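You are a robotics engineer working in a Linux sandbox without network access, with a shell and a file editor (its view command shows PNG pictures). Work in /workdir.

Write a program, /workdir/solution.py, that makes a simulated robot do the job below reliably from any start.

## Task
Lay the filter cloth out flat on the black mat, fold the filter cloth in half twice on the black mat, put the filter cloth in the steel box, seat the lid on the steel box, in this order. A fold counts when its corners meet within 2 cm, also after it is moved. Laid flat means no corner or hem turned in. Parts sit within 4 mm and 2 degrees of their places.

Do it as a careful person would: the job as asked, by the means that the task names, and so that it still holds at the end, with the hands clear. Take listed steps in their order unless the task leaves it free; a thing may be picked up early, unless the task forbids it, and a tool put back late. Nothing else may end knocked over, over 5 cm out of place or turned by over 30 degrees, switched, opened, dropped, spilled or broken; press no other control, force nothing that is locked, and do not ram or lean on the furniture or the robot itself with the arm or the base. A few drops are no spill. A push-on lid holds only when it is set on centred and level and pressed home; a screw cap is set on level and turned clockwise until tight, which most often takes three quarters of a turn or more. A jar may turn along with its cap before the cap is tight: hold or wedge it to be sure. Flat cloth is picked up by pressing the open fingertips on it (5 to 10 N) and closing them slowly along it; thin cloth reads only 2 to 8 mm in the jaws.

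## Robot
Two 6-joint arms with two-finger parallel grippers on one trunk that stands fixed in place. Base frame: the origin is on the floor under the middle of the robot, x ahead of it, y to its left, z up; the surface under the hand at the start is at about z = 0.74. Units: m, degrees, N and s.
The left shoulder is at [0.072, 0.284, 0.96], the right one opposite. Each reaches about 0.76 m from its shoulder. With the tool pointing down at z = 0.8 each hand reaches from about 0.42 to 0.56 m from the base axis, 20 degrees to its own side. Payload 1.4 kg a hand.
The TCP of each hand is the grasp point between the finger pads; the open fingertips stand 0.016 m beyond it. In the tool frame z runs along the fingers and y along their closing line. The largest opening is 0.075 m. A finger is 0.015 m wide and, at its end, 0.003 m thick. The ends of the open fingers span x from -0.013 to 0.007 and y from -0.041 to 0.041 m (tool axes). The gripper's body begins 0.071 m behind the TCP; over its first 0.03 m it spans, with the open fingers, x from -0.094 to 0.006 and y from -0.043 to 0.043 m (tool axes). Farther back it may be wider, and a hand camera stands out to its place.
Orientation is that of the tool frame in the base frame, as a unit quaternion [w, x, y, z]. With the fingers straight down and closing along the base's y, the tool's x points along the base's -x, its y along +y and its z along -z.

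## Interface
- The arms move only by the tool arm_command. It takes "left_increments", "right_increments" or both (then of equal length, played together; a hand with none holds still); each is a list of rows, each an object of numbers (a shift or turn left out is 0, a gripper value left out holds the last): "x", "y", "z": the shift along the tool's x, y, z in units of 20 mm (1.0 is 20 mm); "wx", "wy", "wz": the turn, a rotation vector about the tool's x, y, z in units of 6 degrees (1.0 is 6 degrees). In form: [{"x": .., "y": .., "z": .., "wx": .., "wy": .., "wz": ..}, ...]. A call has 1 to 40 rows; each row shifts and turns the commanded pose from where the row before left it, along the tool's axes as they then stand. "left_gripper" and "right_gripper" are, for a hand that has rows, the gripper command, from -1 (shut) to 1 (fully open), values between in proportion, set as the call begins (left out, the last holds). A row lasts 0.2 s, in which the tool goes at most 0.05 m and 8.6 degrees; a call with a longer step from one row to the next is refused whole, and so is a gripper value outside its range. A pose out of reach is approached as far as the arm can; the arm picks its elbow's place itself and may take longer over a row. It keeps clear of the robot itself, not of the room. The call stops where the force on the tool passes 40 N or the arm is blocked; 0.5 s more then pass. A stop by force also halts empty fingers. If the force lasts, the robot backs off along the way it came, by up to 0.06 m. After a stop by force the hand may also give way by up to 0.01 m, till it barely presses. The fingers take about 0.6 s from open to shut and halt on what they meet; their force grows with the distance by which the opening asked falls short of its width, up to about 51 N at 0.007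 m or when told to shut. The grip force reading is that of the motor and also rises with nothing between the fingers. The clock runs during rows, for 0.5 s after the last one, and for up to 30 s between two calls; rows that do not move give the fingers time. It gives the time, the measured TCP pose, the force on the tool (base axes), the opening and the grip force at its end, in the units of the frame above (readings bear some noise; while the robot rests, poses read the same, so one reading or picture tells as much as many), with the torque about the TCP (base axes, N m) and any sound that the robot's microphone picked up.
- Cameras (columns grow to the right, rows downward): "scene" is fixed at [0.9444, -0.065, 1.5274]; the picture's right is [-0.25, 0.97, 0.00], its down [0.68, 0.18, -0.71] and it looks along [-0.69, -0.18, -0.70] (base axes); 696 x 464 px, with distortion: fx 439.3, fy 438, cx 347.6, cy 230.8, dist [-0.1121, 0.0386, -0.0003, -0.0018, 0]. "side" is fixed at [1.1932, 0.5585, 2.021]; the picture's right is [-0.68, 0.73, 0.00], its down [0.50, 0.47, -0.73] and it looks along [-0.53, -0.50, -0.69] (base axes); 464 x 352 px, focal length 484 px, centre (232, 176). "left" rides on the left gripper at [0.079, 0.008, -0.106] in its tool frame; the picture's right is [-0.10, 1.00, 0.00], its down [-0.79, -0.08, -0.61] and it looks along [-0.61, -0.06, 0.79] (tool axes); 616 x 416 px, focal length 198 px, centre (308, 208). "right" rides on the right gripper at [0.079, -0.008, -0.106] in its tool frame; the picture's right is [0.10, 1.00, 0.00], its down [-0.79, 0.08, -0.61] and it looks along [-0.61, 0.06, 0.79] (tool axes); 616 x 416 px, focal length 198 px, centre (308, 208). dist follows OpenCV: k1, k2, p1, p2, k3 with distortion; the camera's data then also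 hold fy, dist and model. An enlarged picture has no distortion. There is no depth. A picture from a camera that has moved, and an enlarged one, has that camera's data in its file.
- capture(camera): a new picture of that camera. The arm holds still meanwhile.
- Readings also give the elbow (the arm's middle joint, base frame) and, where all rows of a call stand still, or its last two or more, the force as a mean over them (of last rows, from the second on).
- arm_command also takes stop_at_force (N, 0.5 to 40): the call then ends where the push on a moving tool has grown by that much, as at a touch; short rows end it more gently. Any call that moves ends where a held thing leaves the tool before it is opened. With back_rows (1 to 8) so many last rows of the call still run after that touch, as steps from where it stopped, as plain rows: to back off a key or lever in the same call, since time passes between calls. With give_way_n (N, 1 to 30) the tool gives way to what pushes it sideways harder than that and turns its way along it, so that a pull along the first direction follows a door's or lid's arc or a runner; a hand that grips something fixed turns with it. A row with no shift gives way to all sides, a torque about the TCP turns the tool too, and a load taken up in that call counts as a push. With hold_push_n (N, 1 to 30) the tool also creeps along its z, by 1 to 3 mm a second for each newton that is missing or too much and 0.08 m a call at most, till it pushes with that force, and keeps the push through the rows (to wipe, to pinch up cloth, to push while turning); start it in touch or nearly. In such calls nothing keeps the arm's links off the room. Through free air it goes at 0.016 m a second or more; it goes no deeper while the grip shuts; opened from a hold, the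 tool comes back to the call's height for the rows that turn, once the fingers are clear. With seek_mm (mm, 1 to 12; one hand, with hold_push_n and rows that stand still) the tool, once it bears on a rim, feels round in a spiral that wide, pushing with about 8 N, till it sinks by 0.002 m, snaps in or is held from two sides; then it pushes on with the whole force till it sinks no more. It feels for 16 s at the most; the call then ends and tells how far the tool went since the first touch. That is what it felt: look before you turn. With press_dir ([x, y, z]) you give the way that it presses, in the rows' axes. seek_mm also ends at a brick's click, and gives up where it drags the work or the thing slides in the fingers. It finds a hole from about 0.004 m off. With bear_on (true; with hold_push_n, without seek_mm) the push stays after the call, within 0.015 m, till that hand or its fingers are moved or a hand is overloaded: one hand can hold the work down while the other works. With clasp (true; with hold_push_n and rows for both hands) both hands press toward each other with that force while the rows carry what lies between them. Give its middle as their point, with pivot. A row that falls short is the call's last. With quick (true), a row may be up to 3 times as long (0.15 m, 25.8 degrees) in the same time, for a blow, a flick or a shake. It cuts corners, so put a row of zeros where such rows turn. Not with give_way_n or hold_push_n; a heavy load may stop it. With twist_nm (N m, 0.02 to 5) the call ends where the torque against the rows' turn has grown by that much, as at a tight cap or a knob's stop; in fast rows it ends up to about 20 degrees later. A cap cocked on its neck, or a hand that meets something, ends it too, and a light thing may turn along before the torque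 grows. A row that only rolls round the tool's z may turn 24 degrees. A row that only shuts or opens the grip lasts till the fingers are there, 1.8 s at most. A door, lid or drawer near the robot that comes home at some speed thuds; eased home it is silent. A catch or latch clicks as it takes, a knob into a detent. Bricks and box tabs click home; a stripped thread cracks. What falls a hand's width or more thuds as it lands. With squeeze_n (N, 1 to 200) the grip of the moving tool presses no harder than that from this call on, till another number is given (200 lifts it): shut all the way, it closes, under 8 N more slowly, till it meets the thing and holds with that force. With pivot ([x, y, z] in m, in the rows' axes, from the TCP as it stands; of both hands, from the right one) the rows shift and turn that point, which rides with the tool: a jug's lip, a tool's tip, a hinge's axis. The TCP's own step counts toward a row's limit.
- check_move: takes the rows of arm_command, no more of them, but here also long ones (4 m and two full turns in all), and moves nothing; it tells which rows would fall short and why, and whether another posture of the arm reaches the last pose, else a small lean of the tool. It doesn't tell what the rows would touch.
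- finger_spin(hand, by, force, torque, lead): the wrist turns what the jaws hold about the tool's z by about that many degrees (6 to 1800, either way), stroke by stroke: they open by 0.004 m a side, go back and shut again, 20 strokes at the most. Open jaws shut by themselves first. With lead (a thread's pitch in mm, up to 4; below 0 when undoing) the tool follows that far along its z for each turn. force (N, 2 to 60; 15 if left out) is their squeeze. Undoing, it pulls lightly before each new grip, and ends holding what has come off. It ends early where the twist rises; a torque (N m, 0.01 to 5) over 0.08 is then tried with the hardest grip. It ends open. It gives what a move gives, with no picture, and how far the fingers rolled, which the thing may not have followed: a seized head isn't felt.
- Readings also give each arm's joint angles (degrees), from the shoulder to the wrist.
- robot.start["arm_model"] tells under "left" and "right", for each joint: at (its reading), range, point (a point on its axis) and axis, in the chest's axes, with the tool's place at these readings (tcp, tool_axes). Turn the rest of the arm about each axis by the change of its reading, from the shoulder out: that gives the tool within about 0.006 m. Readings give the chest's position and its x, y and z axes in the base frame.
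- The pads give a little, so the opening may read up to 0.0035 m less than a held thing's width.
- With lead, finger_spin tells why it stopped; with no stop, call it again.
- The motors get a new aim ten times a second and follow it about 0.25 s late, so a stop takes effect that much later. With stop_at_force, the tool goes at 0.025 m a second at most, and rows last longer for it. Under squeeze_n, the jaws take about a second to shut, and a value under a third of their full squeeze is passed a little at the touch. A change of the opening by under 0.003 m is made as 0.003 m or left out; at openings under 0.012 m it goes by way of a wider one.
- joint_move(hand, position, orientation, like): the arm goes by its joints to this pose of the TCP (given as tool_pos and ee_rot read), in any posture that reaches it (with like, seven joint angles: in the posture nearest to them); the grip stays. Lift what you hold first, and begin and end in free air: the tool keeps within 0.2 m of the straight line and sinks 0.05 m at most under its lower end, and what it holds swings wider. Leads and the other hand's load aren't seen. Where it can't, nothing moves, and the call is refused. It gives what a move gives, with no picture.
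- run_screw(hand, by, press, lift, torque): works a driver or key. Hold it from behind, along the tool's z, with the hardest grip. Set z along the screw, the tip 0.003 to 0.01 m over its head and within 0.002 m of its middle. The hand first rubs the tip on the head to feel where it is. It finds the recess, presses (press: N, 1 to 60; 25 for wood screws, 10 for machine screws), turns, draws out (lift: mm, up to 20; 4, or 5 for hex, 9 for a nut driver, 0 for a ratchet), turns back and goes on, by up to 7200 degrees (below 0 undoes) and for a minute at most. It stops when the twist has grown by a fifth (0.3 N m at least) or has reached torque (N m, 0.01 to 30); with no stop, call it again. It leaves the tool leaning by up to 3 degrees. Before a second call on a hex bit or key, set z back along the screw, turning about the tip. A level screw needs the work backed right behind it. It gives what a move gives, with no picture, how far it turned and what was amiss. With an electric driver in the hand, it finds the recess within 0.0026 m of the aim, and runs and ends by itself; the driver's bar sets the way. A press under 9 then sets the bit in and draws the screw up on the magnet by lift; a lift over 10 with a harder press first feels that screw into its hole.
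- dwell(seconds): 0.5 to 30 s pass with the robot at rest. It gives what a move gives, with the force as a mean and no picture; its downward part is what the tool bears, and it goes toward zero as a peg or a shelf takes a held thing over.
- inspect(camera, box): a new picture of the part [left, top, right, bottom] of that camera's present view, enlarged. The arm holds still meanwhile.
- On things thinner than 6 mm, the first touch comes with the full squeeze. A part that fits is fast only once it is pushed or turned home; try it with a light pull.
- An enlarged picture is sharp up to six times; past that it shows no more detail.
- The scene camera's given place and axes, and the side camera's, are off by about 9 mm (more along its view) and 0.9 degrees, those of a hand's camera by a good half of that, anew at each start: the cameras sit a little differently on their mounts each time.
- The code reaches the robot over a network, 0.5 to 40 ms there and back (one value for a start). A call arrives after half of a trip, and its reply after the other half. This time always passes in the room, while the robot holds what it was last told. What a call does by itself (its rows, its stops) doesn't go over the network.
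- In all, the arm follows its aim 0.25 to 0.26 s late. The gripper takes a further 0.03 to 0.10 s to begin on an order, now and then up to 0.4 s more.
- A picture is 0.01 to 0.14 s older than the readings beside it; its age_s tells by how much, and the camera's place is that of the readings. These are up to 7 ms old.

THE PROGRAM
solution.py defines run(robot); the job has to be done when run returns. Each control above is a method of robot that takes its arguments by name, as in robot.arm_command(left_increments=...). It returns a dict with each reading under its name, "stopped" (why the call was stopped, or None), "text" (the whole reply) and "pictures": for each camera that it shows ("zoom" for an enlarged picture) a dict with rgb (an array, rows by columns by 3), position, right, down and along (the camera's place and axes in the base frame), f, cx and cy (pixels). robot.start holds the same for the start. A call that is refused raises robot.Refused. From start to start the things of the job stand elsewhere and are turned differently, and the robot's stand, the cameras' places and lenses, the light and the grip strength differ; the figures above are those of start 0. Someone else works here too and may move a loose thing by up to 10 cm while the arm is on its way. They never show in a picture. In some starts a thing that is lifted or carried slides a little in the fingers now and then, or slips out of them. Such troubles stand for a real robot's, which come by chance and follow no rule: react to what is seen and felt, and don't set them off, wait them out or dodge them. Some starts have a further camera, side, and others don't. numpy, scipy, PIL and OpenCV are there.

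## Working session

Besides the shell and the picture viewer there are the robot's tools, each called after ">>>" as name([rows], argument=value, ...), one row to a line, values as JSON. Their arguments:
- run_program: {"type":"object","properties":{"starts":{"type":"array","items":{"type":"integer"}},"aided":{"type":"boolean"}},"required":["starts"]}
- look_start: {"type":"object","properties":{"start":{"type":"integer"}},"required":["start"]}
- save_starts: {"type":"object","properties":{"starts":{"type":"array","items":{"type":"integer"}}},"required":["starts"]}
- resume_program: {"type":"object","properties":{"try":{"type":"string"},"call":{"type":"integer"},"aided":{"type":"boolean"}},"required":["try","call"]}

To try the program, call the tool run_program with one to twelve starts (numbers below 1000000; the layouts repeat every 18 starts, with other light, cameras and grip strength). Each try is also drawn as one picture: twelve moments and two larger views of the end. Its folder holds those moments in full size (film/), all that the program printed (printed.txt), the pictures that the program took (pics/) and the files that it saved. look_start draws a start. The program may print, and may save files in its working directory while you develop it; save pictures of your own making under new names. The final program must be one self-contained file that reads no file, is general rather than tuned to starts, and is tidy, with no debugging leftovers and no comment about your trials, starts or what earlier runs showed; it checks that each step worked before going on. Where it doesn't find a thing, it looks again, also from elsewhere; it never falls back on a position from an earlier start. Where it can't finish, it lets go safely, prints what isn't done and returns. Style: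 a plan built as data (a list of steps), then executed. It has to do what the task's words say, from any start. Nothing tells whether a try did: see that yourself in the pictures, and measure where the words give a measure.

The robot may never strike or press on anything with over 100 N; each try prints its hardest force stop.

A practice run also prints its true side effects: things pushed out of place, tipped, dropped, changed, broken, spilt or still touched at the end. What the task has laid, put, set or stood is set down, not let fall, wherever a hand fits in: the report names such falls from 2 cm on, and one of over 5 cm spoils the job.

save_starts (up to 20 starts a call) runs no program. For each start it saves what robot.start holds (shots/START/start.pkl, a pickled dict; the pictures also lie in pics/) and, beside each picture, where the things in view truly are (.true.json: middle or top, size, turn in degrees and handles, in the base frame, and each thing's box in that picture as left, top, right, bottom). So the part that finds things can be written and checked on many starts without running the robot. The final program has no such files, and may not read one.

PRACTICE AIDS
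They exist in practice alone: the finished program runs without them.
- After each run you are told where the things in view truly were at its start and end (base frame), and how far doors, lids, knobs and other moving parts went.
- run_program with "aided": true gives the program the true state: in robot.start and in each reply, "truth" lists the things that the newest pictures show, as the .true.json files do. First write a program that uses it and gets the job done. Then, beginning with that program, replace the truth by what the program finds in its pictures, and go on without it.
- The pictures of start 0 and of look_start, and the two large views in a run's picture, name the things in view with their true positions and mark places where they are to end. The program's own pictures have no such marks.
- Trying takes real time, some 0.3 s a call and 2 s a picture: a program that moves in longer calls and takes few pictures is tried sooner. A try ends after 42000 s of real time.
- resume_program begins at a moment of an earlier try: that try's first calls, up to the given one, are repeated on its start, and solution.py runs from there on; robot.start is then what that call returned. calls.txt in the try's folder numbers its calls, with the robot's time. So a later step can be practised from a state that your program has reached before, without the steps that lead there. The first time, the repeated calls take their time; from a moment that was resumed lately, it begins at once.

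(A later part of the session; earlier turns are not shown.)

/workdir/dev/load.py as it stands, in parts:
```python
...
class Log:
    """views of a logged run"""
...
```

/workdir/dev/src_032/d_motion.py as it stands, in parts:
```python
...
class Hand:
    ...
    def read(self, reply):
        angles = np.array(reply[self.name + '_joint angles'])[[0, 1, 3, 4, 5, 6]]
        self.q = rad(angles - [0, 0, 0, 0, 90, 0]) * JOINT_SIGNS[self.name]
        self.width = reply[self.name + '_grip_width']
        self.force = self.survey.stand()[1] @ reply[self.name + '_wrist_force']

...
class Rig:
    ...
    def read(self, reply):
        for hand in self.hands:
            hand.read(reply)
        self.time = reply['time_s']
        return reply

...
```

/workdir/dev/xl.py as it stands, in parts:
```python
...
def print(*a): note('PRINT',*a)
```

```bash
cd /workdir; for r in 28 31 33 35; do grep -A40 "#### put the cloth" runs/033_start$r/notes.txt | grep -E "snap 4|== area|things|held|press|LEFT p" | head -6 | cut -c1-260; echo; done; cat src/j_lid.py
```

```text
[368 428s] press r [-148.  -58.] in 44 face -46 tilt 0 z0 off -5,-1 F8 step 7.0 |
[374 434s]    held Scoop r sw0 op48 st7.0 ld12 sl0.85 | w42 z19 pinch 49 tool [[6, -3, -3], [1, -1, -10], [1, 0, -20], [-3, -2, -24]]
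[376 436s]    LEFT pic376 share 0.00 seen 0.84 missed False tool [[4, -1, 0], [-1, 1, -7], [-1, 2, -17], [-5, 0, -22]] z [67, 74, 84, 88]
[384 446s]   snap 4 pic382 [[-156, -368, 39], [-154, -366, 29], [-156, -373, 43], [-159, -363, 23]] D [6, 8, 10, 16, 17, 23] tips [-192, 472, 300] [-153, -373, 21] w [181, 42]
[391 454s] == area 0.0276 open 0.260 top 0.762 [[-169, -387, 20], [-164, -384, 12], [-182, -397, 17], [-174, -384, 3]] D [10, 13, 17, 18, 21, 23]

[319 362s] press r [-188.  102.] in -48 face 42 tilt 0 z-1 off 3,-4 F8 step 5.5 |
[325 368s]    held Scoop r sw0 op48 st5.5 ld12 sl0.85 | w41 z13 pinch 47 tool [[-7, 2, -5], [7, 2, -8], [-3, 1, -11], [-4, 0, -24]]
[327 370s]    LEFT pic327 share 0.00 seen 0.67 missed False tool [[-7, 2, -5], [-3, 2, -10], [7, 3, -9], [-4, 1, -24]] z [66, 71, 70, 85]
[335 379s]   snap 4 pic333 [[-160, -255, 31], [-171, -264, 35], [-164, -254, 50], [-164, -257, 37]] D [7, 10, 13, 15, 19, 19] tips [-252, 519, 301] [-163, -261, 25] w [181, 41]
[342 386s] == area 0.0205 open 0.260 top 0.764 [[-196, -235, 13], [-199, -243, 11], [-184, -226, 18], [-192, -233, 13]] D [4, 9, 12, 12, 16, 24]
[357 394s] == area 0.0205 open 0.260 top 0.764 [[-196, -235, 13], [-199, -243, 11], [-184, -226, 18], [-192, -233, 13]] D [4, 9, 12, 12, 16, 24]

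[281 309s] press r [-174.  146.] in -45 face 45 tilt 0 z1 off -0,-1 F6 step 7.0 |
[287 315s]    held Scoop r sw0 op56 st7.0 ld6 sl0.85 | w41 z13 pinch 47 tool [[14, 3, 0], [15, 5, -6], [-6, 2, -17], [-1, 1, -20]]
[289 317s]    LEFT pic289 share 0.00 seen 0.47 missed False tool [[14, 3, -1], [-6, 2, -17], [16, 5, -6], [-1, 0, -21]] z [63, 79, 68, 83]
[297 327s]   snap 4 pic295 [[-162, -253, 45], [-174, -269, 28], [-165, -258, 49], [-178, -268, 33]] D [6, 7, 23, 25, 25, 26] tips [-217, 564, 302] [-164, -261, 25] w [185, 41]
[304 334s] == area 0.0137 open 0.230 top 0.782 [[-187, -236, 39], [-199, -247, 25], [-186, -244, 40], [-196, -256, 32]] D [8, 12, 18, 20, 21, 23]
[351 371s] == area 0.0000 open 0.240 top 0.783 [[-183, -241, 39], [-195, -252, 25], [-182, -249, 41], [-192, -261, 32]] D [8, 12, 18, 21, 21, 23]

[281 330s] press r [-190.  -64.] in 41 face -49 tilt 0 z-0 off -6,-1 F8 step 5.5 |
[287 335s]    held Scoop r sw0 op56 st5.5 ld6 sl0.85 | w41 z14 pinch 46 tool [[-5, -2, -3], [6, -4, -1], [6, -2, -14], [4, 0, -19]]
[289 337s]    LEFT pic289 share 0.00 seen 0.79 missed False tool [[-5, 0, -1], [6, -1, 1], [5, -1, -12], [5, 1, -17]] z [62, 60, 73, 78]
[297 347s]   snap 4 pic295 [[-168, -373, 42], [-169, -374, 38], [-160, -379, 28], [-167, -372, 25]] D [4, 10, 13, 14, 17, 17] tips [-233, 466, 302] [-161, -379, 24] w [184, 40]
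[304 355s] == area 0.0185 open 0.250 top 0.774 [[-179, -399, 13], [-187, -404, 6], [-181, -407, 6], [-175, -385, 3]] D [7, 11, 12, 18, 23, 23]
[348 388s] == area 0.0000 open 0.250 top 0.774 [[-178, -401, 13], [-185, -406, 6], [-180, -409, 5], [-174, -388, 3]] D [6, 11, 11, 17, 21, 22]



# ---------------------------------------------------------------- the lid

LID_WEIGHT = 4.0
KNOB_BITE = 0.012
KNOB_WIDTHS = (0.024, 0.036)
CARRY_HEIGHT = LID_ON_BOX + 0.028
SEATING_SHY = 0.004


def overhead_pose(hand, square, quarter):
    """A pose from which the hand's camera looks down on the square; the gripper hides one side of it."""
    way = hand.outward(square.middle)
    facing = way + quarter * np.pi / 2 + wrap(square.yaw - way, np.pi / 2)
    axes = grip_axes(facing, rad(20), facing - rad(120) if quarter else way)
    camera = at(square.middle, square.height + 0.39)
    return hand.reach(camera + axes @ (TCP_TO_TIP - hand.survey.mount[hand.name][0]), axes)


def knob_joints(hand, lid, axes, back=0.0, rise=0.0):
    return hand.joints(at(lid.middle, lid.height + KNOB_MIDDLE + rise) + (KNOB_BITE - back) * axes[:, 2], axes)


def knob_axes(hand, lid, goals):
    """The most upright axes with which the hand holds the knob both here and at the goals."""
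    for intrusion in (0.0, 0.006, 0.012):
        for tilt in rad(np.arange(0, 53, 2)):
            for swing in rad([0, 15, -15, 30, -30]):
                axes = grip_axes(hand.outward(lid.middle) + swing, tilt)
                poses = (knob_joints(hand, place, about_z(wrap(place.yaw - lid.yaw, np.pi / 2)) @ axes, rise=rise)
                         for place in [lid] + goals for rise in (0.004, CARRY_HEIGHT - place.height))
                if all(hand.can_take(q, intrusion) for q in poses):
                    return axes
    raise Failed('the lid is out of reach')


class Carried:
    """The lid in a hand, as it was last seen."""

    def __init__(self, hand, lid):
        self.hand = hand
        self.fix(lid)

    def fix(self, lid):
        tip, axes = self.hand.pose()
        level = turn(np.r_[left_of(lid.slope), 0])
        self.lid = lid
        self.offset, self.axes = level @ (tip - at(lid.middle, lid.height)), level @ axes

    def joints(self, xy, height, yaw):
        turned = about_z(wrap(yaw - self.lid.yaw, np.pi / 2))
        return self.hand.joints(at(xy, height) + turned @ self.offset, turned @ self.axes)

    def expected(self):
        """Where the lid is now, if it has not slid."""
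        tip, axes = self.hand.pose()
        turned = axes @ self.axes.T
        middle = tip - turned @ self.offset
        return Square(middle, self.lid.yaw + heading(turned[:, 0]), LID_HALF, middle[2] - MAT_Z, -turned[:2, 2])

    def held(self):
        return KNOB_WIDTHS[0] < self.hand.width < KNOB_WIDTHS[1]

    def move(self, rig, stops, speed, **extras):
        went = rig.line({self.hand: [self.joints(*stop) for stop in stops]}, speed, **extras)
        if not went or not self.held():
            raise Failed('the lid met something' if self.held() else 'the lid is not in the hand')

    def look(self, views):
        """Learn from these pictures how the lid has slid in the hand."""
        lid = self.expected()
        near = 2.0 * (norm(SEARCH_GRID.xy - lid.middle, axis=-1) < 0.025)
        seen = fit_lid(views, lid) or fit_lid(views, search_square(
            views, LID_HALF, lid.height, lid.yaw + rad(np.arange(-15, 16, 3)), near)[0])
        stage_lid('carried', lid, seen)
        self.fix(seen or lid)
        return self.expected()

    def set_down(self, rig, place):
        """Carry the lid to this place on the table, lower it and let it go."""
        now = self.expected()
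        self.move(rig, [(now.middle, CARRY_HEIGHT, now.yaw), (place.middle, CARRY_HEIGHT, place.yaw),
                        (place.middle, LID_ON_TABLE + 0.015, place.yaw)], 0.12)
        self.move(rig, [(place.middle, LID_ON_TABLE, place.yaw)], 0.03)
        leave_knob(rig)


def take_lid(job, goals):
    """Grip the knob and lift the lid clear of the box's rim."""
    rig, hand, lid = job.rig, job.rig.right, job.lid
    for name in ('lid', 'knob', 'box') if lid.height > BOX_RIM - 0.01 else ('lid', 'knob'):
        rig.obstacles.pop(name, None)
    axes, rise = knob_axes(hand, lid, goals), 0.0 if lid.half else 0.004
    note('knob tilt', round(np.degrees(np.arccos(-axes[2, 2]))))
    rig.travel({hand: knob_joints(hand, lid, axes, 0.05, 0.03), rig.left: watch_pose(rig.left, goals[0].middle)},
               openings={hand: 0.065})
    if lid.half:
        lid = fit_lid(rig.close_views([rig.left], [at(lid.middle, lid.height)], 0.15) + [rig.glance(hand)], lid)
        stage_lid('before grip', job.lid, lid)
        if lid is None:
            raise Failed('the lid is no longer where it was')
    if not rig.line({hand: [knob_joints(hand, lid, axes, back, rise + 0.1 * back) for back in (0.03, 0)]}, speed=0.07):
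        raise Failed('the fingers met the lid')
    rig.settle([hand], 0.002)
    rig.grip({hand: 0.0}, rows=4, squeeze_n=200)
    closing = unit(axes[:2, 1])
    middle = lid.middle + ((hand.tip[:2] - lid.middle) @ closing) * closing
    job.carried = carried = Carried(hand, Square(middle, lid.yaw, LID_HALF, lid.height))
    carried.move(rig, [(middle, lid.height + 0.002, lid.yaw)], 0.05)
    hand.burden = LID_WEIGHT
    carried.move(rig, [(middle, lid.height + 0.015, lid.yaw), (middle, CARRY_HEIGHT + 6 * rise, lid.yaw)], 0.1)
    return carried


def leave_knob(rig):
    hand = rig.right
    hand.burden = 0.0
    rig.play({hand: [hand.q]})
    rig.grip({hand: 0.06}, rows=3)
    tip, axes = hand.pose()
    rig.line({hand: [hand.reach(tip - 0.035 * axes[:, 2] + 0.03 * UP, axes, hand.q)]}, speed=0.12)


def parking_place(job):
    """A place on the table behind the box, clear of the mat."""
    behind = max(job.box.corners()[:, 0].max() + LID_HALF + 0.03, np.clip(job.lid.middle[0], 0.135, 0.18))
    return Square((behind, -0.34), 0.0, LID_HALF, LID_ON_TABLE)


def lid_aside(job):
    site = Square(job.site.middle, heading(job.site.ahead), CLOTH_SIDE / 2)
    corners = job.lid.corners()
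    return site.outside(np.linspace(corners, np.roll(corners, 1, 0), 20)).min() > 0.022


def park_lid(job):
    place = parking_place(job)
    take_lid(job, [place]).set_down(job.rig, place)


def bring_over_box(job, carried, beside):
    """Measure the box with the lid held beside it, and carry the lid over it; again if the box moves meanwhile."""
    rig, last = job.rig, None
    for _ in range(3):
        carried.move(rig, [(beside.middle, CARRY_HEIGHT, beside.yaw)], 0.15)
        views = rig.close_views([rig.left], [at(job.box.middle, BOX_RIM), at(beside.middle, BOX_RIM)], 0.19)
        lid = carried.look(views)
        box = fit_box(hide(views, lid), job.box) or find_box(views, lid)
        stage_box('beside', box)
        if box is None:
            break
        job.box = box
        carried.move(rig, [(box.middle, CARRY_HEIGHT, box.yaw)], 0.12)
        views = rig.close_views([rig.left], [at(box.middle, BOX_RIM)], 0.15)
        under = fit_box(hide(views, carried.look(views)), box)
        stage_box('under lid', under)
        if any(other and norm(other.middle - box.middle) < most for other, most in ((under, 0.012), (last, 0.003))):
            return box
        last = box
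    raise Failed('the box is not where it was')


def seat_lid(job):
    """Set the lid down a little short of its place, and draw it on until its lip drops in."""
    rig, hand, box = job.rig, job.rig.right, job.box
    beside = Square(box.middle + [0.19, 0], box.yaw, LID_HALF, CARRY_HEIGHT)
    carried = take_lid(job, [Square(box.middle, box.yaw, LID_HALF, LID_ON_BOX), beside])
    box = bring_over_box(job, carried, beside)
    onward = direction(box.yaw + rad((-135, -45, 135, 45)[job.tries[seat_lid] % 4]))
    aim = box.middle - SEATING_SHY * onward
    carried.move(rig, [(aim, LID_ON_BOX + 0.013, box.yaw)], 0.05, rows=3)
    rig.settle([hand], 0.0012, 3)
    carried.move(rig, [(aim, LID_ON_BOX + 0.002, box.yaw)], 0.02)
    hand.burden = 0.0
    rig.play({hand: [hand.q] * 2}, squeeze_n=6)
    stage_lid('unloaded', carried.expected(), None, aim)
    start = hand.q.copy()
    for force in (2.5, 3.5, 4.2, 5, 6):
        rig.play({hand: [start] * 3}, loads={hand: hand.bearing(np.r_[force * onward, 0])})
        stage_lid(f'drawn {force}', carried.expected(), None, aim)
        if (hand.tip - hand.pose(start)[0])[:2] @ onward > 0.012:
            break
    leave_knob(rig)


def seated(job):
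    """Whether the lid lies level on the rim, and no part of the rim shows beside it from above."""
    rig, lid = job.rig, job.lid
    if not lid.half or lid.height < BOX_RIM or norm(lid.middle - job.box.middle) > 0.03:
        return False
    above = []
    for quarter in (0, 1):
        rig.travel({rig.right: overhead_pose(rig.right, lid, quarter)})
        above.append(rig.zoom(rig.look('right'), [at(lid.middle, lid.height)], 0.14))
    lid = fit_lid(rig.close_views([rig.left], [at(lid.middle, lid.height)], 0.14) + above, lid)
    stage_lid('END', job.lid, lid)
    return (lid is not None and lid.height < LID_ON_BOX + 0.0018 and norm(lid.slope) < rad(0.85)
            and not any([rim_shows(view, lid) for view in above]))
```

```bash
cd /workdir; grep -A22 "#### fold the cloth in half 1" runs/033_start30/notes.txt | cut -c1-240; grep -A22 "#### fold the cloth in half 1" runs/033_start27/notes.txt | cut -c1-240 | grep -B3 -A1 '!!'; sed -n '/^class Rig/,/def look/p' src/d_motion.py
```

```text
[143 172s] #### fold the cloth in half 1
[148 182s]  miss [6, -1]
[149 182s]    line l [-2, 1]
[152 186s]  miss [2, -4]
[153 186s]    line l [-1, -3]
[156 190s]  miss [-4, 0]
[157 190s]    line l [0, 0]
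[157 190s] press l [148.  30.] in -85 face 5 tilt 36 z1 off -4,0 F12 step 0.0 |
[159 195s]   swept w22 lag 0 z3.8
[161 197s] !! stopped in row 3 (left hand): the force on the tool passed its limit at 40 N (the readings are from after the stop); the commanded
[161 197s] PRINT fold the cloth in half: the cloth was lost on the way
[170 205s] == area 0.0996 open 0.950 top 0.756 [[136, 177, 1], [-185, 159, 10], [-165, -160, 9], [158, -115, 7]] D [293, 320, 322, 326, 439, 452]
[170 205s] shape [322, 328] fill 1.970
[170 205s] quad sides [327, 293, 326, 323] bulge [3, 9, 4, 3] blunt [9, 2, 7, 7] angle [90, 91, 87, 84]
[170 205s] quad sides [327, 293, 326, 323] bulge [3, 9, 4, 3] blunt [9, 2, 7, 7] angle [90, 91, 87, 84]
[170 205s] #### spread the cloth out 4
[170 205s] hem cost 2.668
[176 214s]  miss [3, -5] [5, 0]
[179 218s]  miss [3, 0]
[179 218s] press l [138. 176.] in -134 face -44 tilt 24 z1 off 3,-4 F6 step 1.3 | press r [ 160. -112.] in 134 face 44 tilt 30 z3 off 3,0 F9 step 1.3 |
[183 222s]   swept w16 lag 3 z0.5 w22 lag -0 z2.8
[185 223s]    held Scoop l sw0 op34 st1.3 ld0 sl0.85 | w16 z13 pinch 25 tool [[4, 1, 2]]
[186 223s]    held Scoop r sw-15 op34 st1.3 ld0 sl0.85 | w19 z20 pinch 28 tool [[-4, -4, -8]]
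[222 271s]    line l [0, -4]
[222 271s] press l [113.  20.] in -90 face -0 tilt 36 z0 off 3,-4 F12 step 0.0 |
[224 276s]   swept w0 lag 1 z1.7
[226 278s] !! stopped in row 2 (left hand): the held thing left the tool; the commanded pose is now the measured one
[233 287s]  miss [4, -1]
class Rig:
    """Both arms and all cameras."""

    def __init__(self, robot, survey):
        self.robot, self.survey, self.obstacles, self.time = robot, survey, {}, 0.0
        self.left, self.right = self.hands = [Hand(name, survey, robot.start, self.obstacles) for name in HANDS]

    def other(self, hand):
        return self.right if hand is self.left else self.left

    def hidden(self, view):
        """Where the robot may stand between the camera and the table."""
        mask = np.uint8(~view.clear_of_gripper())
        shift, swing = self.survey.stand()
        plate = np.array([[x, y, z] for x in np.linspace(*PLATE[:, 0], 3) for y in np.linspace(*PLATE[:, 1], 9)
                          for z in PLATE[:, 2]]) @ swing.T + shift
        plate = plate[(plate - view.place) @ view.axes[:, 2] > 0.05]
        if len(plate):
            cv2.fillConvexPoly(mask, cv2.convexHull(np.int32(view.project(plate))), 1)
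        for hand in self.hands:
            for ball in hand.balls()[:0 if hand.name == view.camera else None]:
                depth = (ball[:3] - view.place) @ view.axes[:, 2]
                if depth > 0.1:
                    radius = (ball[3] + 0.022) * view.focal[0] * norm(ball[:3] - view.place) / depth ** 2
                    cv2.circle(mask, tuple(int(n) for n in view.project(ball[:3])), int(radius), 1, -1)
        return mask > 0

    def read(self, reply):
        for hand in self.hands:
            hand.read(reply)
        self.time = reply['time_s']
        return reply

    def anchor(self, hand):
        """Make the pose where the hand is its commanded pose, which is unknown after a row fell short."""
        q = hand.q.copy()
        tcp, axes = chain(q)[3:]
        angles = np.degrees(q * JOINT_SIGNS[hand.name]) + [0, 0, 0, 0, 90, 0]
        with suppress(self.robot.Refused):
            self.read(self.robot.joint_move(hand=hand.name, position=(self.survey.foot[hand.name] + tcp).tolist(),
                                            orientation=np.roll(Rotation.from_matrix(axes).as_quat(), 1).tolist(),
                                            like=np.insert(angles, 2, 0).tolist()))
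            hand.aim, hand.astray = q, False
        note('anchor', hand.name, not hand.astray)

    def command(self, steps, **arguments):
        """One call that leads the hands' aims through these steps; its reply, and the number of rows that ran."""
        for hand, aims in steps.items():
            arguments[hand.name + '_increments'] = [row_between(a, b) for a, b in zip([hand.aim] + aims, aims)]
        reply = self.read(self.robot.arm_command(**arguments))
        short = dict(re.findall(r'(\w+) hand out of reach.*?row (\d+)', reply['text'])) if len(steps) == 2 else {}
        count = min([len(aims)] + [int(row) for row in short.values()])
        for hand, aims in steps.items():
            hand.aim, hand.astray = aims[count - 1], hand.astray or hand.name in short
            if reply['stopped']:
                hand.aim, hand.goal, hand.astray = hand.q.copy(), hand.q.copy(), False
                hand.load, hand.support = np.zeros(6), np.zeros(6)
            if hand.astray and hand.tip[2] > MAT_Z + 0.025:
                self.anchor(hand)
        return reply, count

    def set_jaws(self, openings):
        for hand, opening in openings.items():
            hand.opening = opening
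        return {hand.name + '_gripper': float(2 * opening / OPEN - 1) for hand, opening in openings.items()}

    def play(self, paths, openings=None, loads=None, **options):
        """Run joint paths of equal length; False if the robot stopped short of their end."""
        hands, aims = list(paths), []
        path = paced(np.stack([[hand.q] + list(paths[hand]) for hand in hands], 1))
        for k, hand in enumerate(hands):
            load = (loads or {}).get(hand, np.zeros(6))
            aims.append(hand.aims_along(list(path[1:, k]) + [path[-1, k]], load))
            hand.goal, hand.load = path[-1, k], load
        steps = [np.array([hand.aim for hand in hands])]
        for step in np.stack(aims, 1):
            steps += short_steps(steps[-1], step)
        steps, jaws, setbacks = steps[1:], self.set_jaws(openings or {}), 0
        while steps:
            chunk = (short_steps(np.array([hand.aim for hand in hands]), steps[0]) + steps[1:])
            reply, count = self.command({hand: [step[k] for step in chunk[:40]] for k, hand in enumerate(hands)},
                                        **jaws, **options)
            setbacks += count < len(chunk[:40])
            if reply['stopped'] or 'meet the other arm' in reply['text'] or setbacks > 3:
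                return False
            steps, jaws = chunk[count:], {}
        return True

    def skirt(self, before, after, depth=3):
        """The step from one set of joint angles to the next, with more stops where it would cut close by something."""
        middle = {hand: (before[hand] + q) / 2 for hand, q in after.items()}
        cutting = [hand for hand, q in middle.items() if hand.crowding(q).max() > 0.007]
        if not cutting or not depth:
            return [after]
        for hand in cutting:
            place = (hand.pose(before[hand])[0] + hand.pose(after[hand])[0]) / 2
            middle[hand] = hand.reach(place, hand.pose(middle[hand])[1], middle[hand])
        if any(hand.crowding(middle[hand]).max() > 0.007 for hand in cutting):
            return [after]
        return self.skirt(before, middle, depth - 1) + self.skirt(middle, after, depth - 1)

    def trace(self, routes, speed, rows=1, arcs=False):
        """Joint paths that lead the fingertips in step through lists of joint angles, straight or round the shoulder."""
        steps = [{hand: hand.q for hand in routes}]
        stops = {hand: [(hand.pose(q)[0], q) for q in [hand.q] + route] for hand, route in routes.items()}
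        for k in range(len(next(iter(routes.values())))):
            legs = {hand: stop[k] + stop[k + 1] for hand, stop in stops.items()}
            count = max(max(norm(end - tip) / (speed * ROW_TIME), np.abs(end_q - q).max() / rad(12))
                        for tip, q, end, end_q in legs.values())
            for share in np.linspace(0, 1, max(int(np.ceil(count)), rows) + 1)[1:]:
                step = {}
                for hand, (tip, q, end, end_q) in legs.items():
                    place = tip + share * (end - tip)
                    if arcs:
                        radii = norm(np.array([tip, end])[:, :2] - hand.foot[:2], axis=1)
                        place[:2] = hand.foot[:2] + np.interp(share, [0, 1], radii) * direction(hand.outward(place))
                    step[hand] = hand.shifted(q + share * (end_q - q), place)
                    if share < 1 and hand.crowding(step[hand]).max() > 0.003:
                        step[hand] = hand.reach(place, hand.pose(step[hand])[1], step[hand])
                steps += self.skirt(steps[-1], step)
        return {hand: [step[hand] for step in steps[1:]] for hand in routes}

    def line(self, routes, speed=0.2, rows=1, **extras):
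        return self.play(self.trace(routes, speed, rows), **extras)

    def swing(self, goals, **extras):
        """Go to these joint angles by the shortest way."""
        count = int(max(np.abs(q - hand.q).max() / rad(12) for hand, q in goals.items())) + 2
        return self.play({hand: np.linspace(hand.q, q, count)[1:] for hand, q in goals.items()}, **extras)

    def travel(self, goals, **extras):
        """Go through free air to these joint angles, one hand waiting for the other where they would meet."""
        paths = self.trace({hand: [q] for hand, q in goals.items()}, 0.25, arcs=True)
        count = len(next(iter(paths.values())))
        balls = [[hand.balls(q) for q in [hand.q] + paths.get(hand, [hand.q] * count)] for hand in self.hands]

        def steps(wait):
            return np.clip(np.arange(count + abs(wait) + 1)[:, None] - np.maximum([wait, -wait], 0), 0, count)

        def gap(wait):
            return min(gap_between(balls[0][i], balls[1][j]) for i, j in steps(wait))

        wait = max((0, -count // 2, count // 2, -count, count), key=lambda wait: min(gap(wait), ARM_GAP))
        return self.play({hand: [([hand.q] + paths[hand])[k] for k in ks[1:]]
                          for hand, ks in zip(self.hands, steps(wait).T) if hand in goals}, **extras)

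    def settle(self, hands, within=0.003, tries=2):
        """Nudge the joints until the fingertips rest where they were last sent."""
        for _ in range(tries):
            astray = [hand for hand in hands if norm(hand.tip - hand.pose(hand.goal)[0]) > within]
            if astray:
                self.play({hand: [hand.goal] for hand in astray})

    def grip(self, openings, rows=2, **options):
        """Set the fingers' openings while the arms keep their aim."""
        self.command({hand: [hand.aim] * rows for hand in openings}, **self.set_jaws(openings), **options)

    def rest(self, seconds):
        self.read(self.robot.dwell(seconds=seconds))

    def look(self, camera):
```

```bash
cd /workdir; cat dev/calls.py | head -20; python3 dev/calls.py 033_start30 158 162 l | cut -c1-250; grep -n '!!' runs/033_start27/notes.txt | cut -c1-150; grep -h "force on the tool\|blocked" runs/03[0-3]*/notes.txt | cut -c1-110 | head -30
```

```text
# calls.py run a b : joint readings, aims and texts of the calls
exec(open('/workdir/dev/load.py').read())
L=Log(sys.argv[1]); hs=[h for h in HANDS if len(sys.argv)<5 or h[0] in sys.argv[4]]
for e in L.log:
    if int(sys.argv[2])<=e['n']<=int(sys.argv[3]) and e['name'] not in('capture','inspect'):
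        r=e['reply']; a=e['args']; rig=L.rig(e['n']); nx=L.D['states'].get(e['n']+1) or L.D['states'].get(e['n'])
        odd=' '.join(l for l in r['text'].split('\n') if not l.startswith(('left_','right_','chest','time_s','truth','stops so far')))
        print(e['n'],e['name'][:5],f"t{r['time_s']:.1f}",{k[0]:len(v) for k,v in a.items() if 'incre' in k},{k[0]+'g':round(v,2) for k,v in a.items() if 'gripper' in k},odd[:int(sys.argv[5]) if len(sys.argv)>5 else 150])
        for i,h in enumerate(rig.hands):
            if h.name in hs and (h.name+'_increments' in a or e['name']!='arm_command'): print('     ',h.name[0],'q',np.degrees(h.q).round().astype(int),'aim-q',np.degrees(nx['hands'][i]['aim']-h.q).round(1),'tip',((h.tip-[0,0,MAT_Z])*1e3).round().astype(int),'F',h.force.round().astype(int),'w',round(h.width*1e3,1))
158 arm_c t191.2 {'l': 2} {} left joints allow a turn about the tool's z of: [150.0, -90.0]
      l q [-32  75  39  34  19  30] aim-q [ 0.4  2.7  1.4  4.4 -2.2 -0.7] tip [134  28   3] F [ 7 -6  9] w 33.6
159 arm_c t194.7 {'l': 8} {'lg': -1.0} left joints allow a turn about the tool's z of: [150.0, -90.0]
      l q [-32  74  41  32  19  30] aim-q [ 0.1  2.1  2.5  4.4 -2.1 -0.3] tip [134  29   4] F [ 7 -6  7] w 2.2
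160 arm_c t195.9 {'l': 3} {} left joints allow a turn about the tool's z of: [30.0, -80.0]
      l q [-32  74  38  37  19  31] aim-q [ 0.1  2.1 -2.8  2.3  1.   0.8] tip [133  31  15] F [-11   6   1] w 2.2
161 arm_c t196.9 {'l': 10} {} left joints allow a turn about the tool's z of: [150.0, -80.0] stopped in row 3 (left hand): the force on the tool passed its limit at 40 N (the readi
      l q [-31  74  40  35  18  31] aim-q [0. 0. 0. 0. 0. 0.] tip [129  30   6] F [-6  4  2] w 2.2
162 arm_c t198.9 {'l': 2} {'lg': -0.2} left joints allow a turn about the tool's z of: [150.0, -80.0]
      l q [-31  74  40  35  18  31] aim-q [-0.1  0.   0.2 -0.1  0.  -0.1] tip [130  31   7] F [-1 -1  0] w 30.1
46:[141 176s] !! left hand out of reach, approached as far as the arm can: row 2 (row 2: the arm would meet the robot's body; short by 0.007 m and 
47:[142 177s] !! left hand out of reach, approached as far as the arm can: row 1 (row 1: the arm would meet the robot's body; short by 0.009 m and 
86:[226 278s] !! stopped in row 2 (left hand): the held thing left the tool; the commanded pose is now the measured one
101:[263 323s] !! stopped in row 3 (right hand): the force on the tool passed its limit at 40 N (the readings are from after the stop); the commande
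135:[343 405s] !! right hand out of reach, approached as far as the arm can: row 1 (row 1: the arm can't take that pose from this posture; short by 
[221 265s] !! stopped in row 3 (left hand): the force on the tool passed its limit at 43 N (the readings are f
[108 135s] !! stopped in row 8 (right hand): the arm was blocked (hand on something outside); the commanded po
[259 277s] !! stopped in row 5 (right hand): the force on the tool passed its limit at 43 N (the readings are 
[139 176s] !! stopped in row 3 (left hand): the force on the tool passed its limit at 40 N (the readings are f
[165 200s] !! stopped in row 3 (left hand): the force on the tool passed its limit at 40 N (the readings are f
[307 340s] !! stopped in row 3 (right hand): the force on the tool passed its limit at 40 N (the readings are 
[263 323s] !! stopped in row 3 (right hand): the force on the tool passed its limit at 40 N (the readings are 
[142 174s] !! stopped in row 15 (right hand): the arm was blocked; the commanded pose is now the measured one
[161 197s] !! stopped in row 3 (left hand): the force on the tool passed its limit at 40 N (the readings are f
[372 427s] !! stopped in row 9 (right hand): the force on the tool passed its limit at 48 N (the readings are 
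```

```bash
cd /workdir; python3 dev/calls.py 033_start27 260 264 r | cut -c1-200; for f in $(grep -l "force on the tool" runs/03[0-3]*/notes.txt); do echo $f; grep -B2 "force on the tool" $f | cut -c1-130; done; python3 - <<'E'
exec(open('/workdir/dev/load.py').read())
L=Log('033_start30'); print(np.array([[r.get(k,0) for k in('x','y','z','wx','wy','wz')] for r in L.by[161]['args']['left_increments']]))
E
sed -n '/^class Hand/,/^class Rig/p' src/d_motion.py
```

```text
261 arm_c t320.8 {'r': 4} {} right joints allow a turn about the tool's z of: [70.0, -170.0]
      r q [ 49  56  71  51  -3 -47] aim-q [ 0.6  0.6 -2.7  2.6  1.2 -1. ] tip [-190   26    7] F [-3 -3  1] w 34.3
262 arm_c t321.9 {'r': 3} {} right joints allow a turn about the tool's z of: [70.0, -170.0]
      r q [ 49  56  71  49  -3 -47] aim-q [ 0.6  0.7 -2.8  0.1  1.3 -1.1] tip [-185   33    7] F [-5 -5  1] w 34.3
263 arm_c t322.9 {'r': 3} {} right joints allow a turn about the tool's z of: [70.0, -170.0] stopped in row 3 (right hand): the force on the tool passed its limit at 40 N (the rea
      r q [ 49  56  71  48  -4 -47] aim-q [0. 0. 0. 0. 0. 0.] tip [-183   34    1] F [0 1 3] w 34.3
runs/030_start13/notes.txt
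[216 260s]  miss [-8, -2]
[220 264s]    peek l L1 cont op46 lean22 p7 sl0.85 ld0 tl0 true1 w14 z0 [1] z [1] push [0]
[221 265s] !! stopped in row 3 (left hand): the force on the tool passed its limit at 43 N (the readings are from after the stop);
runs/030_start7/notes.txt
[257 274s] !! right hand out of reach, approached as far as the arm can: row 1 (row 1: joint 6 at its end (1 is at the shoulder); 
[258 275s] anchor right True
[259 277s] !! stopped in row 5 (right hand): the force on the tool passed its limit at 43 N (the readings are from after the stop)
runs/030_start8/notes.txt
[136 172s]    peek l L1 step op46 lean22 p7 sl0.85 ld0 tl0 true0 w13 z0 [1] z [1] push [0]
[137 172s]    peek r L1 step op46 lean0 p7 sl0.85 ld6 tl6 true1 w14 z0 [1] z [2] push [25]
[139 176s] !! stopped in row 3 (left hand): the force on the tool passed its limit at 40 N (the readings are from after the stop);
--
[162 197s]    peek r L1 step op46 lean8 p7 sl0.85 ld6 tl6 true1 w14 z0 [1] z [1] push [0]
[163 197s]    peek l L1 step op46 lean22 p3 sl0.85 ld0 tl0 true0 w11 z0 [1] z [1] push [0]
[165 200s] !! stopped in row 3 (left hand): the force on the tool passed its limit at 40 N (the readings are from after the stop);
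runs/030_start9/notes.txt
[303 337s]  miss [-4, -3]
[304 337s]    line r [-1, -2]
[307 340s] !! stopped in row 3 (right hand): the force on the tool passed its limit at 40 N (the readings are from after the stop)
runs/033_start27/notes.txt
[259 319s]  miss [-5, -7]
[260 319s]    line r [0, -7]
[263 323s] !! stopped in row 3 (right hand): the force on the tool passed its limit at 40 N (the readings are from after the stop)
runs/033_start30/notes.txt
[157 190s] press l [148.  30.] in -85 face 5 tilt 36 z1 off -4,0 F12 step 0.0 |
[159 195s]   swept w22 lag 0 z3.8
[161 197s] !! stopped in row 3 (left hand): the force on the tool passed its limit at 40 N (the readings are from after the stop);
--
[369 423s]  miss [-3, 1]
[369 423s] press r [-205.  -94.] in 56 face -34 tilt 0 z1 off -3,1 F13 step 7.7 |
[372 427s] !! stopped in row 9 (right hand): the force on the tool passed its limit at 48 N (the readings are from after the stop)
[[-0.185 -0.042 -0.143  0.808  0.157 -0.49 ]
 [-0.426 -0.154 -0.403  0.782 -0.076 -0.457]
 [-0.336 -0.046 -0.266  1.019 -0.032 -0.606]
 [-0.024  0.092 -0.049  0.869  0.031 -0.473]
 [-0.014  0.083 -0.073  0.792  0.003 -0.369]
 [-0.008  0.071 -0.068  0.71  -0.014 -0.277]
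 [-0.007  0.049 -0.038  0.545 -0.02  -0.175]
 [-0.004  0.042 -0.032  0.472 -0.02  -0.126]
 [ 0.005  0.042 -0.078  0.469 -0.015 -0.108]
 [ 0.     0.     0.     0.     0.     0.   ]]
class Hand:
    """One arm, addressed by the true pose of the point between its fingertips."""

    def __init__(self, name, survey, start, obstacles):
        self.name, self.survey, self.obstacles = name, survey, obstacles
        self.read(start)
        self.aim = self.q.copy()
        self.goal = self.q.copy()
        self.load, self.support, self.burden = np.zeros(6), np.zeros(6), 0.0
        self.opening, self.astray = OPEN, False

    def read(self, reply):
        angles = np.array(reply[self.name + '_joint angles'])[[0, 1, 3, 4, 5, 6]]
        self.q = rad(angles - [0, 0, 0, 0, 90, 0]) * JOINT_SIGNS[self.name]
        self.width = reply[self.name + '_grip_width']
        self.force = self.survey.stand()[1] @ reply[self.name + '_wrist_force']

    @property
    def foot(self):
        return self.survey.foot_pose(self.name)[0]

    def pose(self, q=None):
        tcp, axes = self.survey.tool_pose(self.name, self.q if q is None else q)
        return tcp + axes @ TCP_TO_TIP, axes

    @property
    def tip(self):
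        return self.pose()[0]

    def joints(self, tip, axes):
        return self.survey.joints_for(self.name, tip - axes @ TCP_TO_TIP, axes)

    def crowding(self, q):
        """How far each part of the hand intrudes on the room kept round the robot, the table and the things on it."""
        balls = self.balls(q)[-11:]
        shift, swing = self.survey.stand()
        centres = (balls[:, :3] - shift) @ swing
        gaps = [norm(centres - np.clip(centres, *PLATE), axis=1) - balls[:, 3] - PLATE_MARGINS,
                norm(balls[3:, :2] - self.foot[:2], axis=1) - balls[3:, 3] - 0.07,
                balls[:-3, 2] - balls[:-3, 3] - MAT_Z - 0.015]
        gaps += [thing.gaps(balls[:-2]) - 0.013 for thing in self.obstacles.values()]
        return np.maximum(-np.concatenate(gaps), 0)

    def can_take(self, q, intrusion=0.0):
        return joint_room(q) > rad(2) and self.crowding(q).max() <= intrusion

    def reach(self, tip, axes, guess=None, hinge=None):
        """Joint angles that put the fingertips there, the axes turned as little as need be, and that about the hinge."""
        def misfit(q):
            place, actual = self.pose(q)
            error = turn_vector(actual @ axes.T)
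            error = error if hinge is None else error - 0.7 * (error @ hinge) * hinge
            return np.r_[(place - tip) / 0.0005, error / rad(10), self.crowding(q) / 0.001]

        low, high = JOINT_LOW + rad(2), JOINT_HIGH - rad(2)
        q = self.joints(tip, axes)
        guess = q if guess is None else guess
        if self.can_take(q) and abs(q[5] - guess[5]) < np.pi:
            return q
        return least_squares(misfit, np.clip(guess, low + 0.01, high - 0.01), bounds=(low, high), ftol=1e-3,
                             max_nfev=60).x

    def shifted(self, q, tip):
        """Joint angles near these that bring the fingertips to this place nearby."""
        for _ in range(3):
            slopes = self.survey.foot_pose(self.name)[1] @ tip_jacobian(q) * JOINT_EASE
            step = slopes.T @ np.linalg.solve(slopes @ slopes.T + 1e-4 * np.eye(3), tip - self.pose(q)[0])
            q = np.clip(q + JOINT_EASE * step, JOINT_LOW - rad(2), JOINT_HIGH + rad(2))
        return q

    def outward(self, xy):
        return heading(np.asarray(xy)[:2] - self.foot[:2])

    def balls(self, q=None):
        """Balls (x, y, z, radius) that cover the arm; the last eight are the hand."""
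        q = (self.q if q is None else q) + self.survey.x[self.survey.part[self.name]][:6]
        elbow, joint, wrist, tcp, axes = chain(q)
        motor = wrist + 0.055 * np.cross(about_z(q[0])[:, 1], unit(joint - wrist))
        centres = np.vstack([np.linspace(0 * elbow, elbow, 6), np.linspace(elbow, joint, 6), wrist, motor,
                             tcp + GRIPPER_BALLS[:, :3] @ axes.T])
        foot, lean = self.survey.foot_pose(self.name)
        return np.c_[foot + centres @ lean.T, np.r_[np.full(14, 0.042), GRIPPER_BALLS[:, 3]]]

    def fingers(self, q, opening):
        """Balls that cover the fingers at this opening."""
        tip, axes = self.pose(q)
        return np.array([np.r_[tip + axes @ [x, side * (opening / 2 + y), z], radius] for side in (1, -1)
                         for x, y, z, radius in ((0, 0, -0.006, 0.008), (-0.004, 0.002, -0.024, 0.012),
                                                 (-0.01, 0.004, -0.045, 0.018))])

    def bearing(self, force, q=None):
        """The joint offsets with which the fingertips exert this force."""
        return tip_jacobian(self.q if q is None else q).T @ (self.survey.stand()[1].T @ force) / JOINT_STIFFNESS

    def aims_along(self, path, load):
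        """Joint aims that make the sticking joints follow the path, bear the hand's burden and end with this load."""
        usual = stiction(self.q)
        lead = np.clip(self.aim - self.q - self.load - self.support, -1.8 * usual, 1.8 * usual)
        ways = first_ways = np.sign(lead)
        surplus = np.maximum(np.abs(lead) - usual, -rad(0.15)) * (np.abs(lead) > 0.6 * usual) * (not self.load.any())
        driven, last, aims = np.zeros(6, bool), self.q, []
        for k, q in enumerate(path):
            moves, presses = np.abs(q - last) > rad(0.1), np.abs(load) > 0.5 * usual
            ways = np.where(presses, np.sign(load), np.where(moves, np.sign(q - last), ways))
            driven, last = driven | moves | presses, np.where(moves, q, last)
            kept = (ways == first_ways) * (np.abs(q - self.q) < rad(15)) * ~presses
            lead = lead + driven * np.clip(ways * (stiction(q) + kept * surplus) - lead, -rad(1.6), rad(1.6))
            share = min((k + 1) / max(len(path) - 1, 1), 1)
            self.support = self.bearing(self.burden * UP, q) if self.burden else np.zeros(6)
            aims.append(q + lead + self.support + self.load + share * (load - self.load))
        return aims


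def row_between(before, after):
    """The row that leads from one set of joint angles to another."""
    (tcp, axes), (next_tcp, next_axes) = chain(before)[3:], chain(after)[3:]
    numbers = np.r_[axes.T @ (next_tcp - tcp) / 0.02, turn_vector(axes.T @ next_axes) / rad(6)]
    return dict(zip(('x', 'y', 'z', 'wx', 'wy', 'wz'), numbers.tolist()))


def row_length(before, after):
    """That row's share of the longest step allowed."""
    numbers = list(row_between(before, after).values())
    return max(norm(numbers[:3]) * 0.02 / 0.049, norm(numbers[3:]) * 6 / 8.4)


def short_steps(before, after):
    """The way between two sets of joint angles for each hand, cut into steps that a row can make."""
    parts = int(np.ceil(max(row_length(a, b) for a, b in zip(before, after))))
    if parts <= 1:
        return [after]
    stops = np.linspace(before, after, parts + 1)
    return [step for a, b in zip(stops, stops[1:]) for step in short_steps(a, b)]


def paced(path):
    """The path (steps by hands by joints), slowed where it is fast and eased in and out."""
    lengths = np.array([max(max(row_length(a, b) for a, b in zip(before, after)), np.abs(after - before).max() / rad(13))
                        for before, after in zip(path, path[1:])])
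    gone = np.cumsum(lengths) - lengths / 2
    allowed = np.minimum(np.sqrt(0.04 + np.minimum(0.5 * gone, 0.22 * (lengths.sum() - gone))), 0.86)
    times = np.r_[0, np.cumsum(np.maximum(lengths / allowed, 1))]
    return interp1d(times, path, axis=0)(np.linspace(0, times[-1], int(np.ceil(times[-1] - 0.01)) + 1))


class Rig:
```

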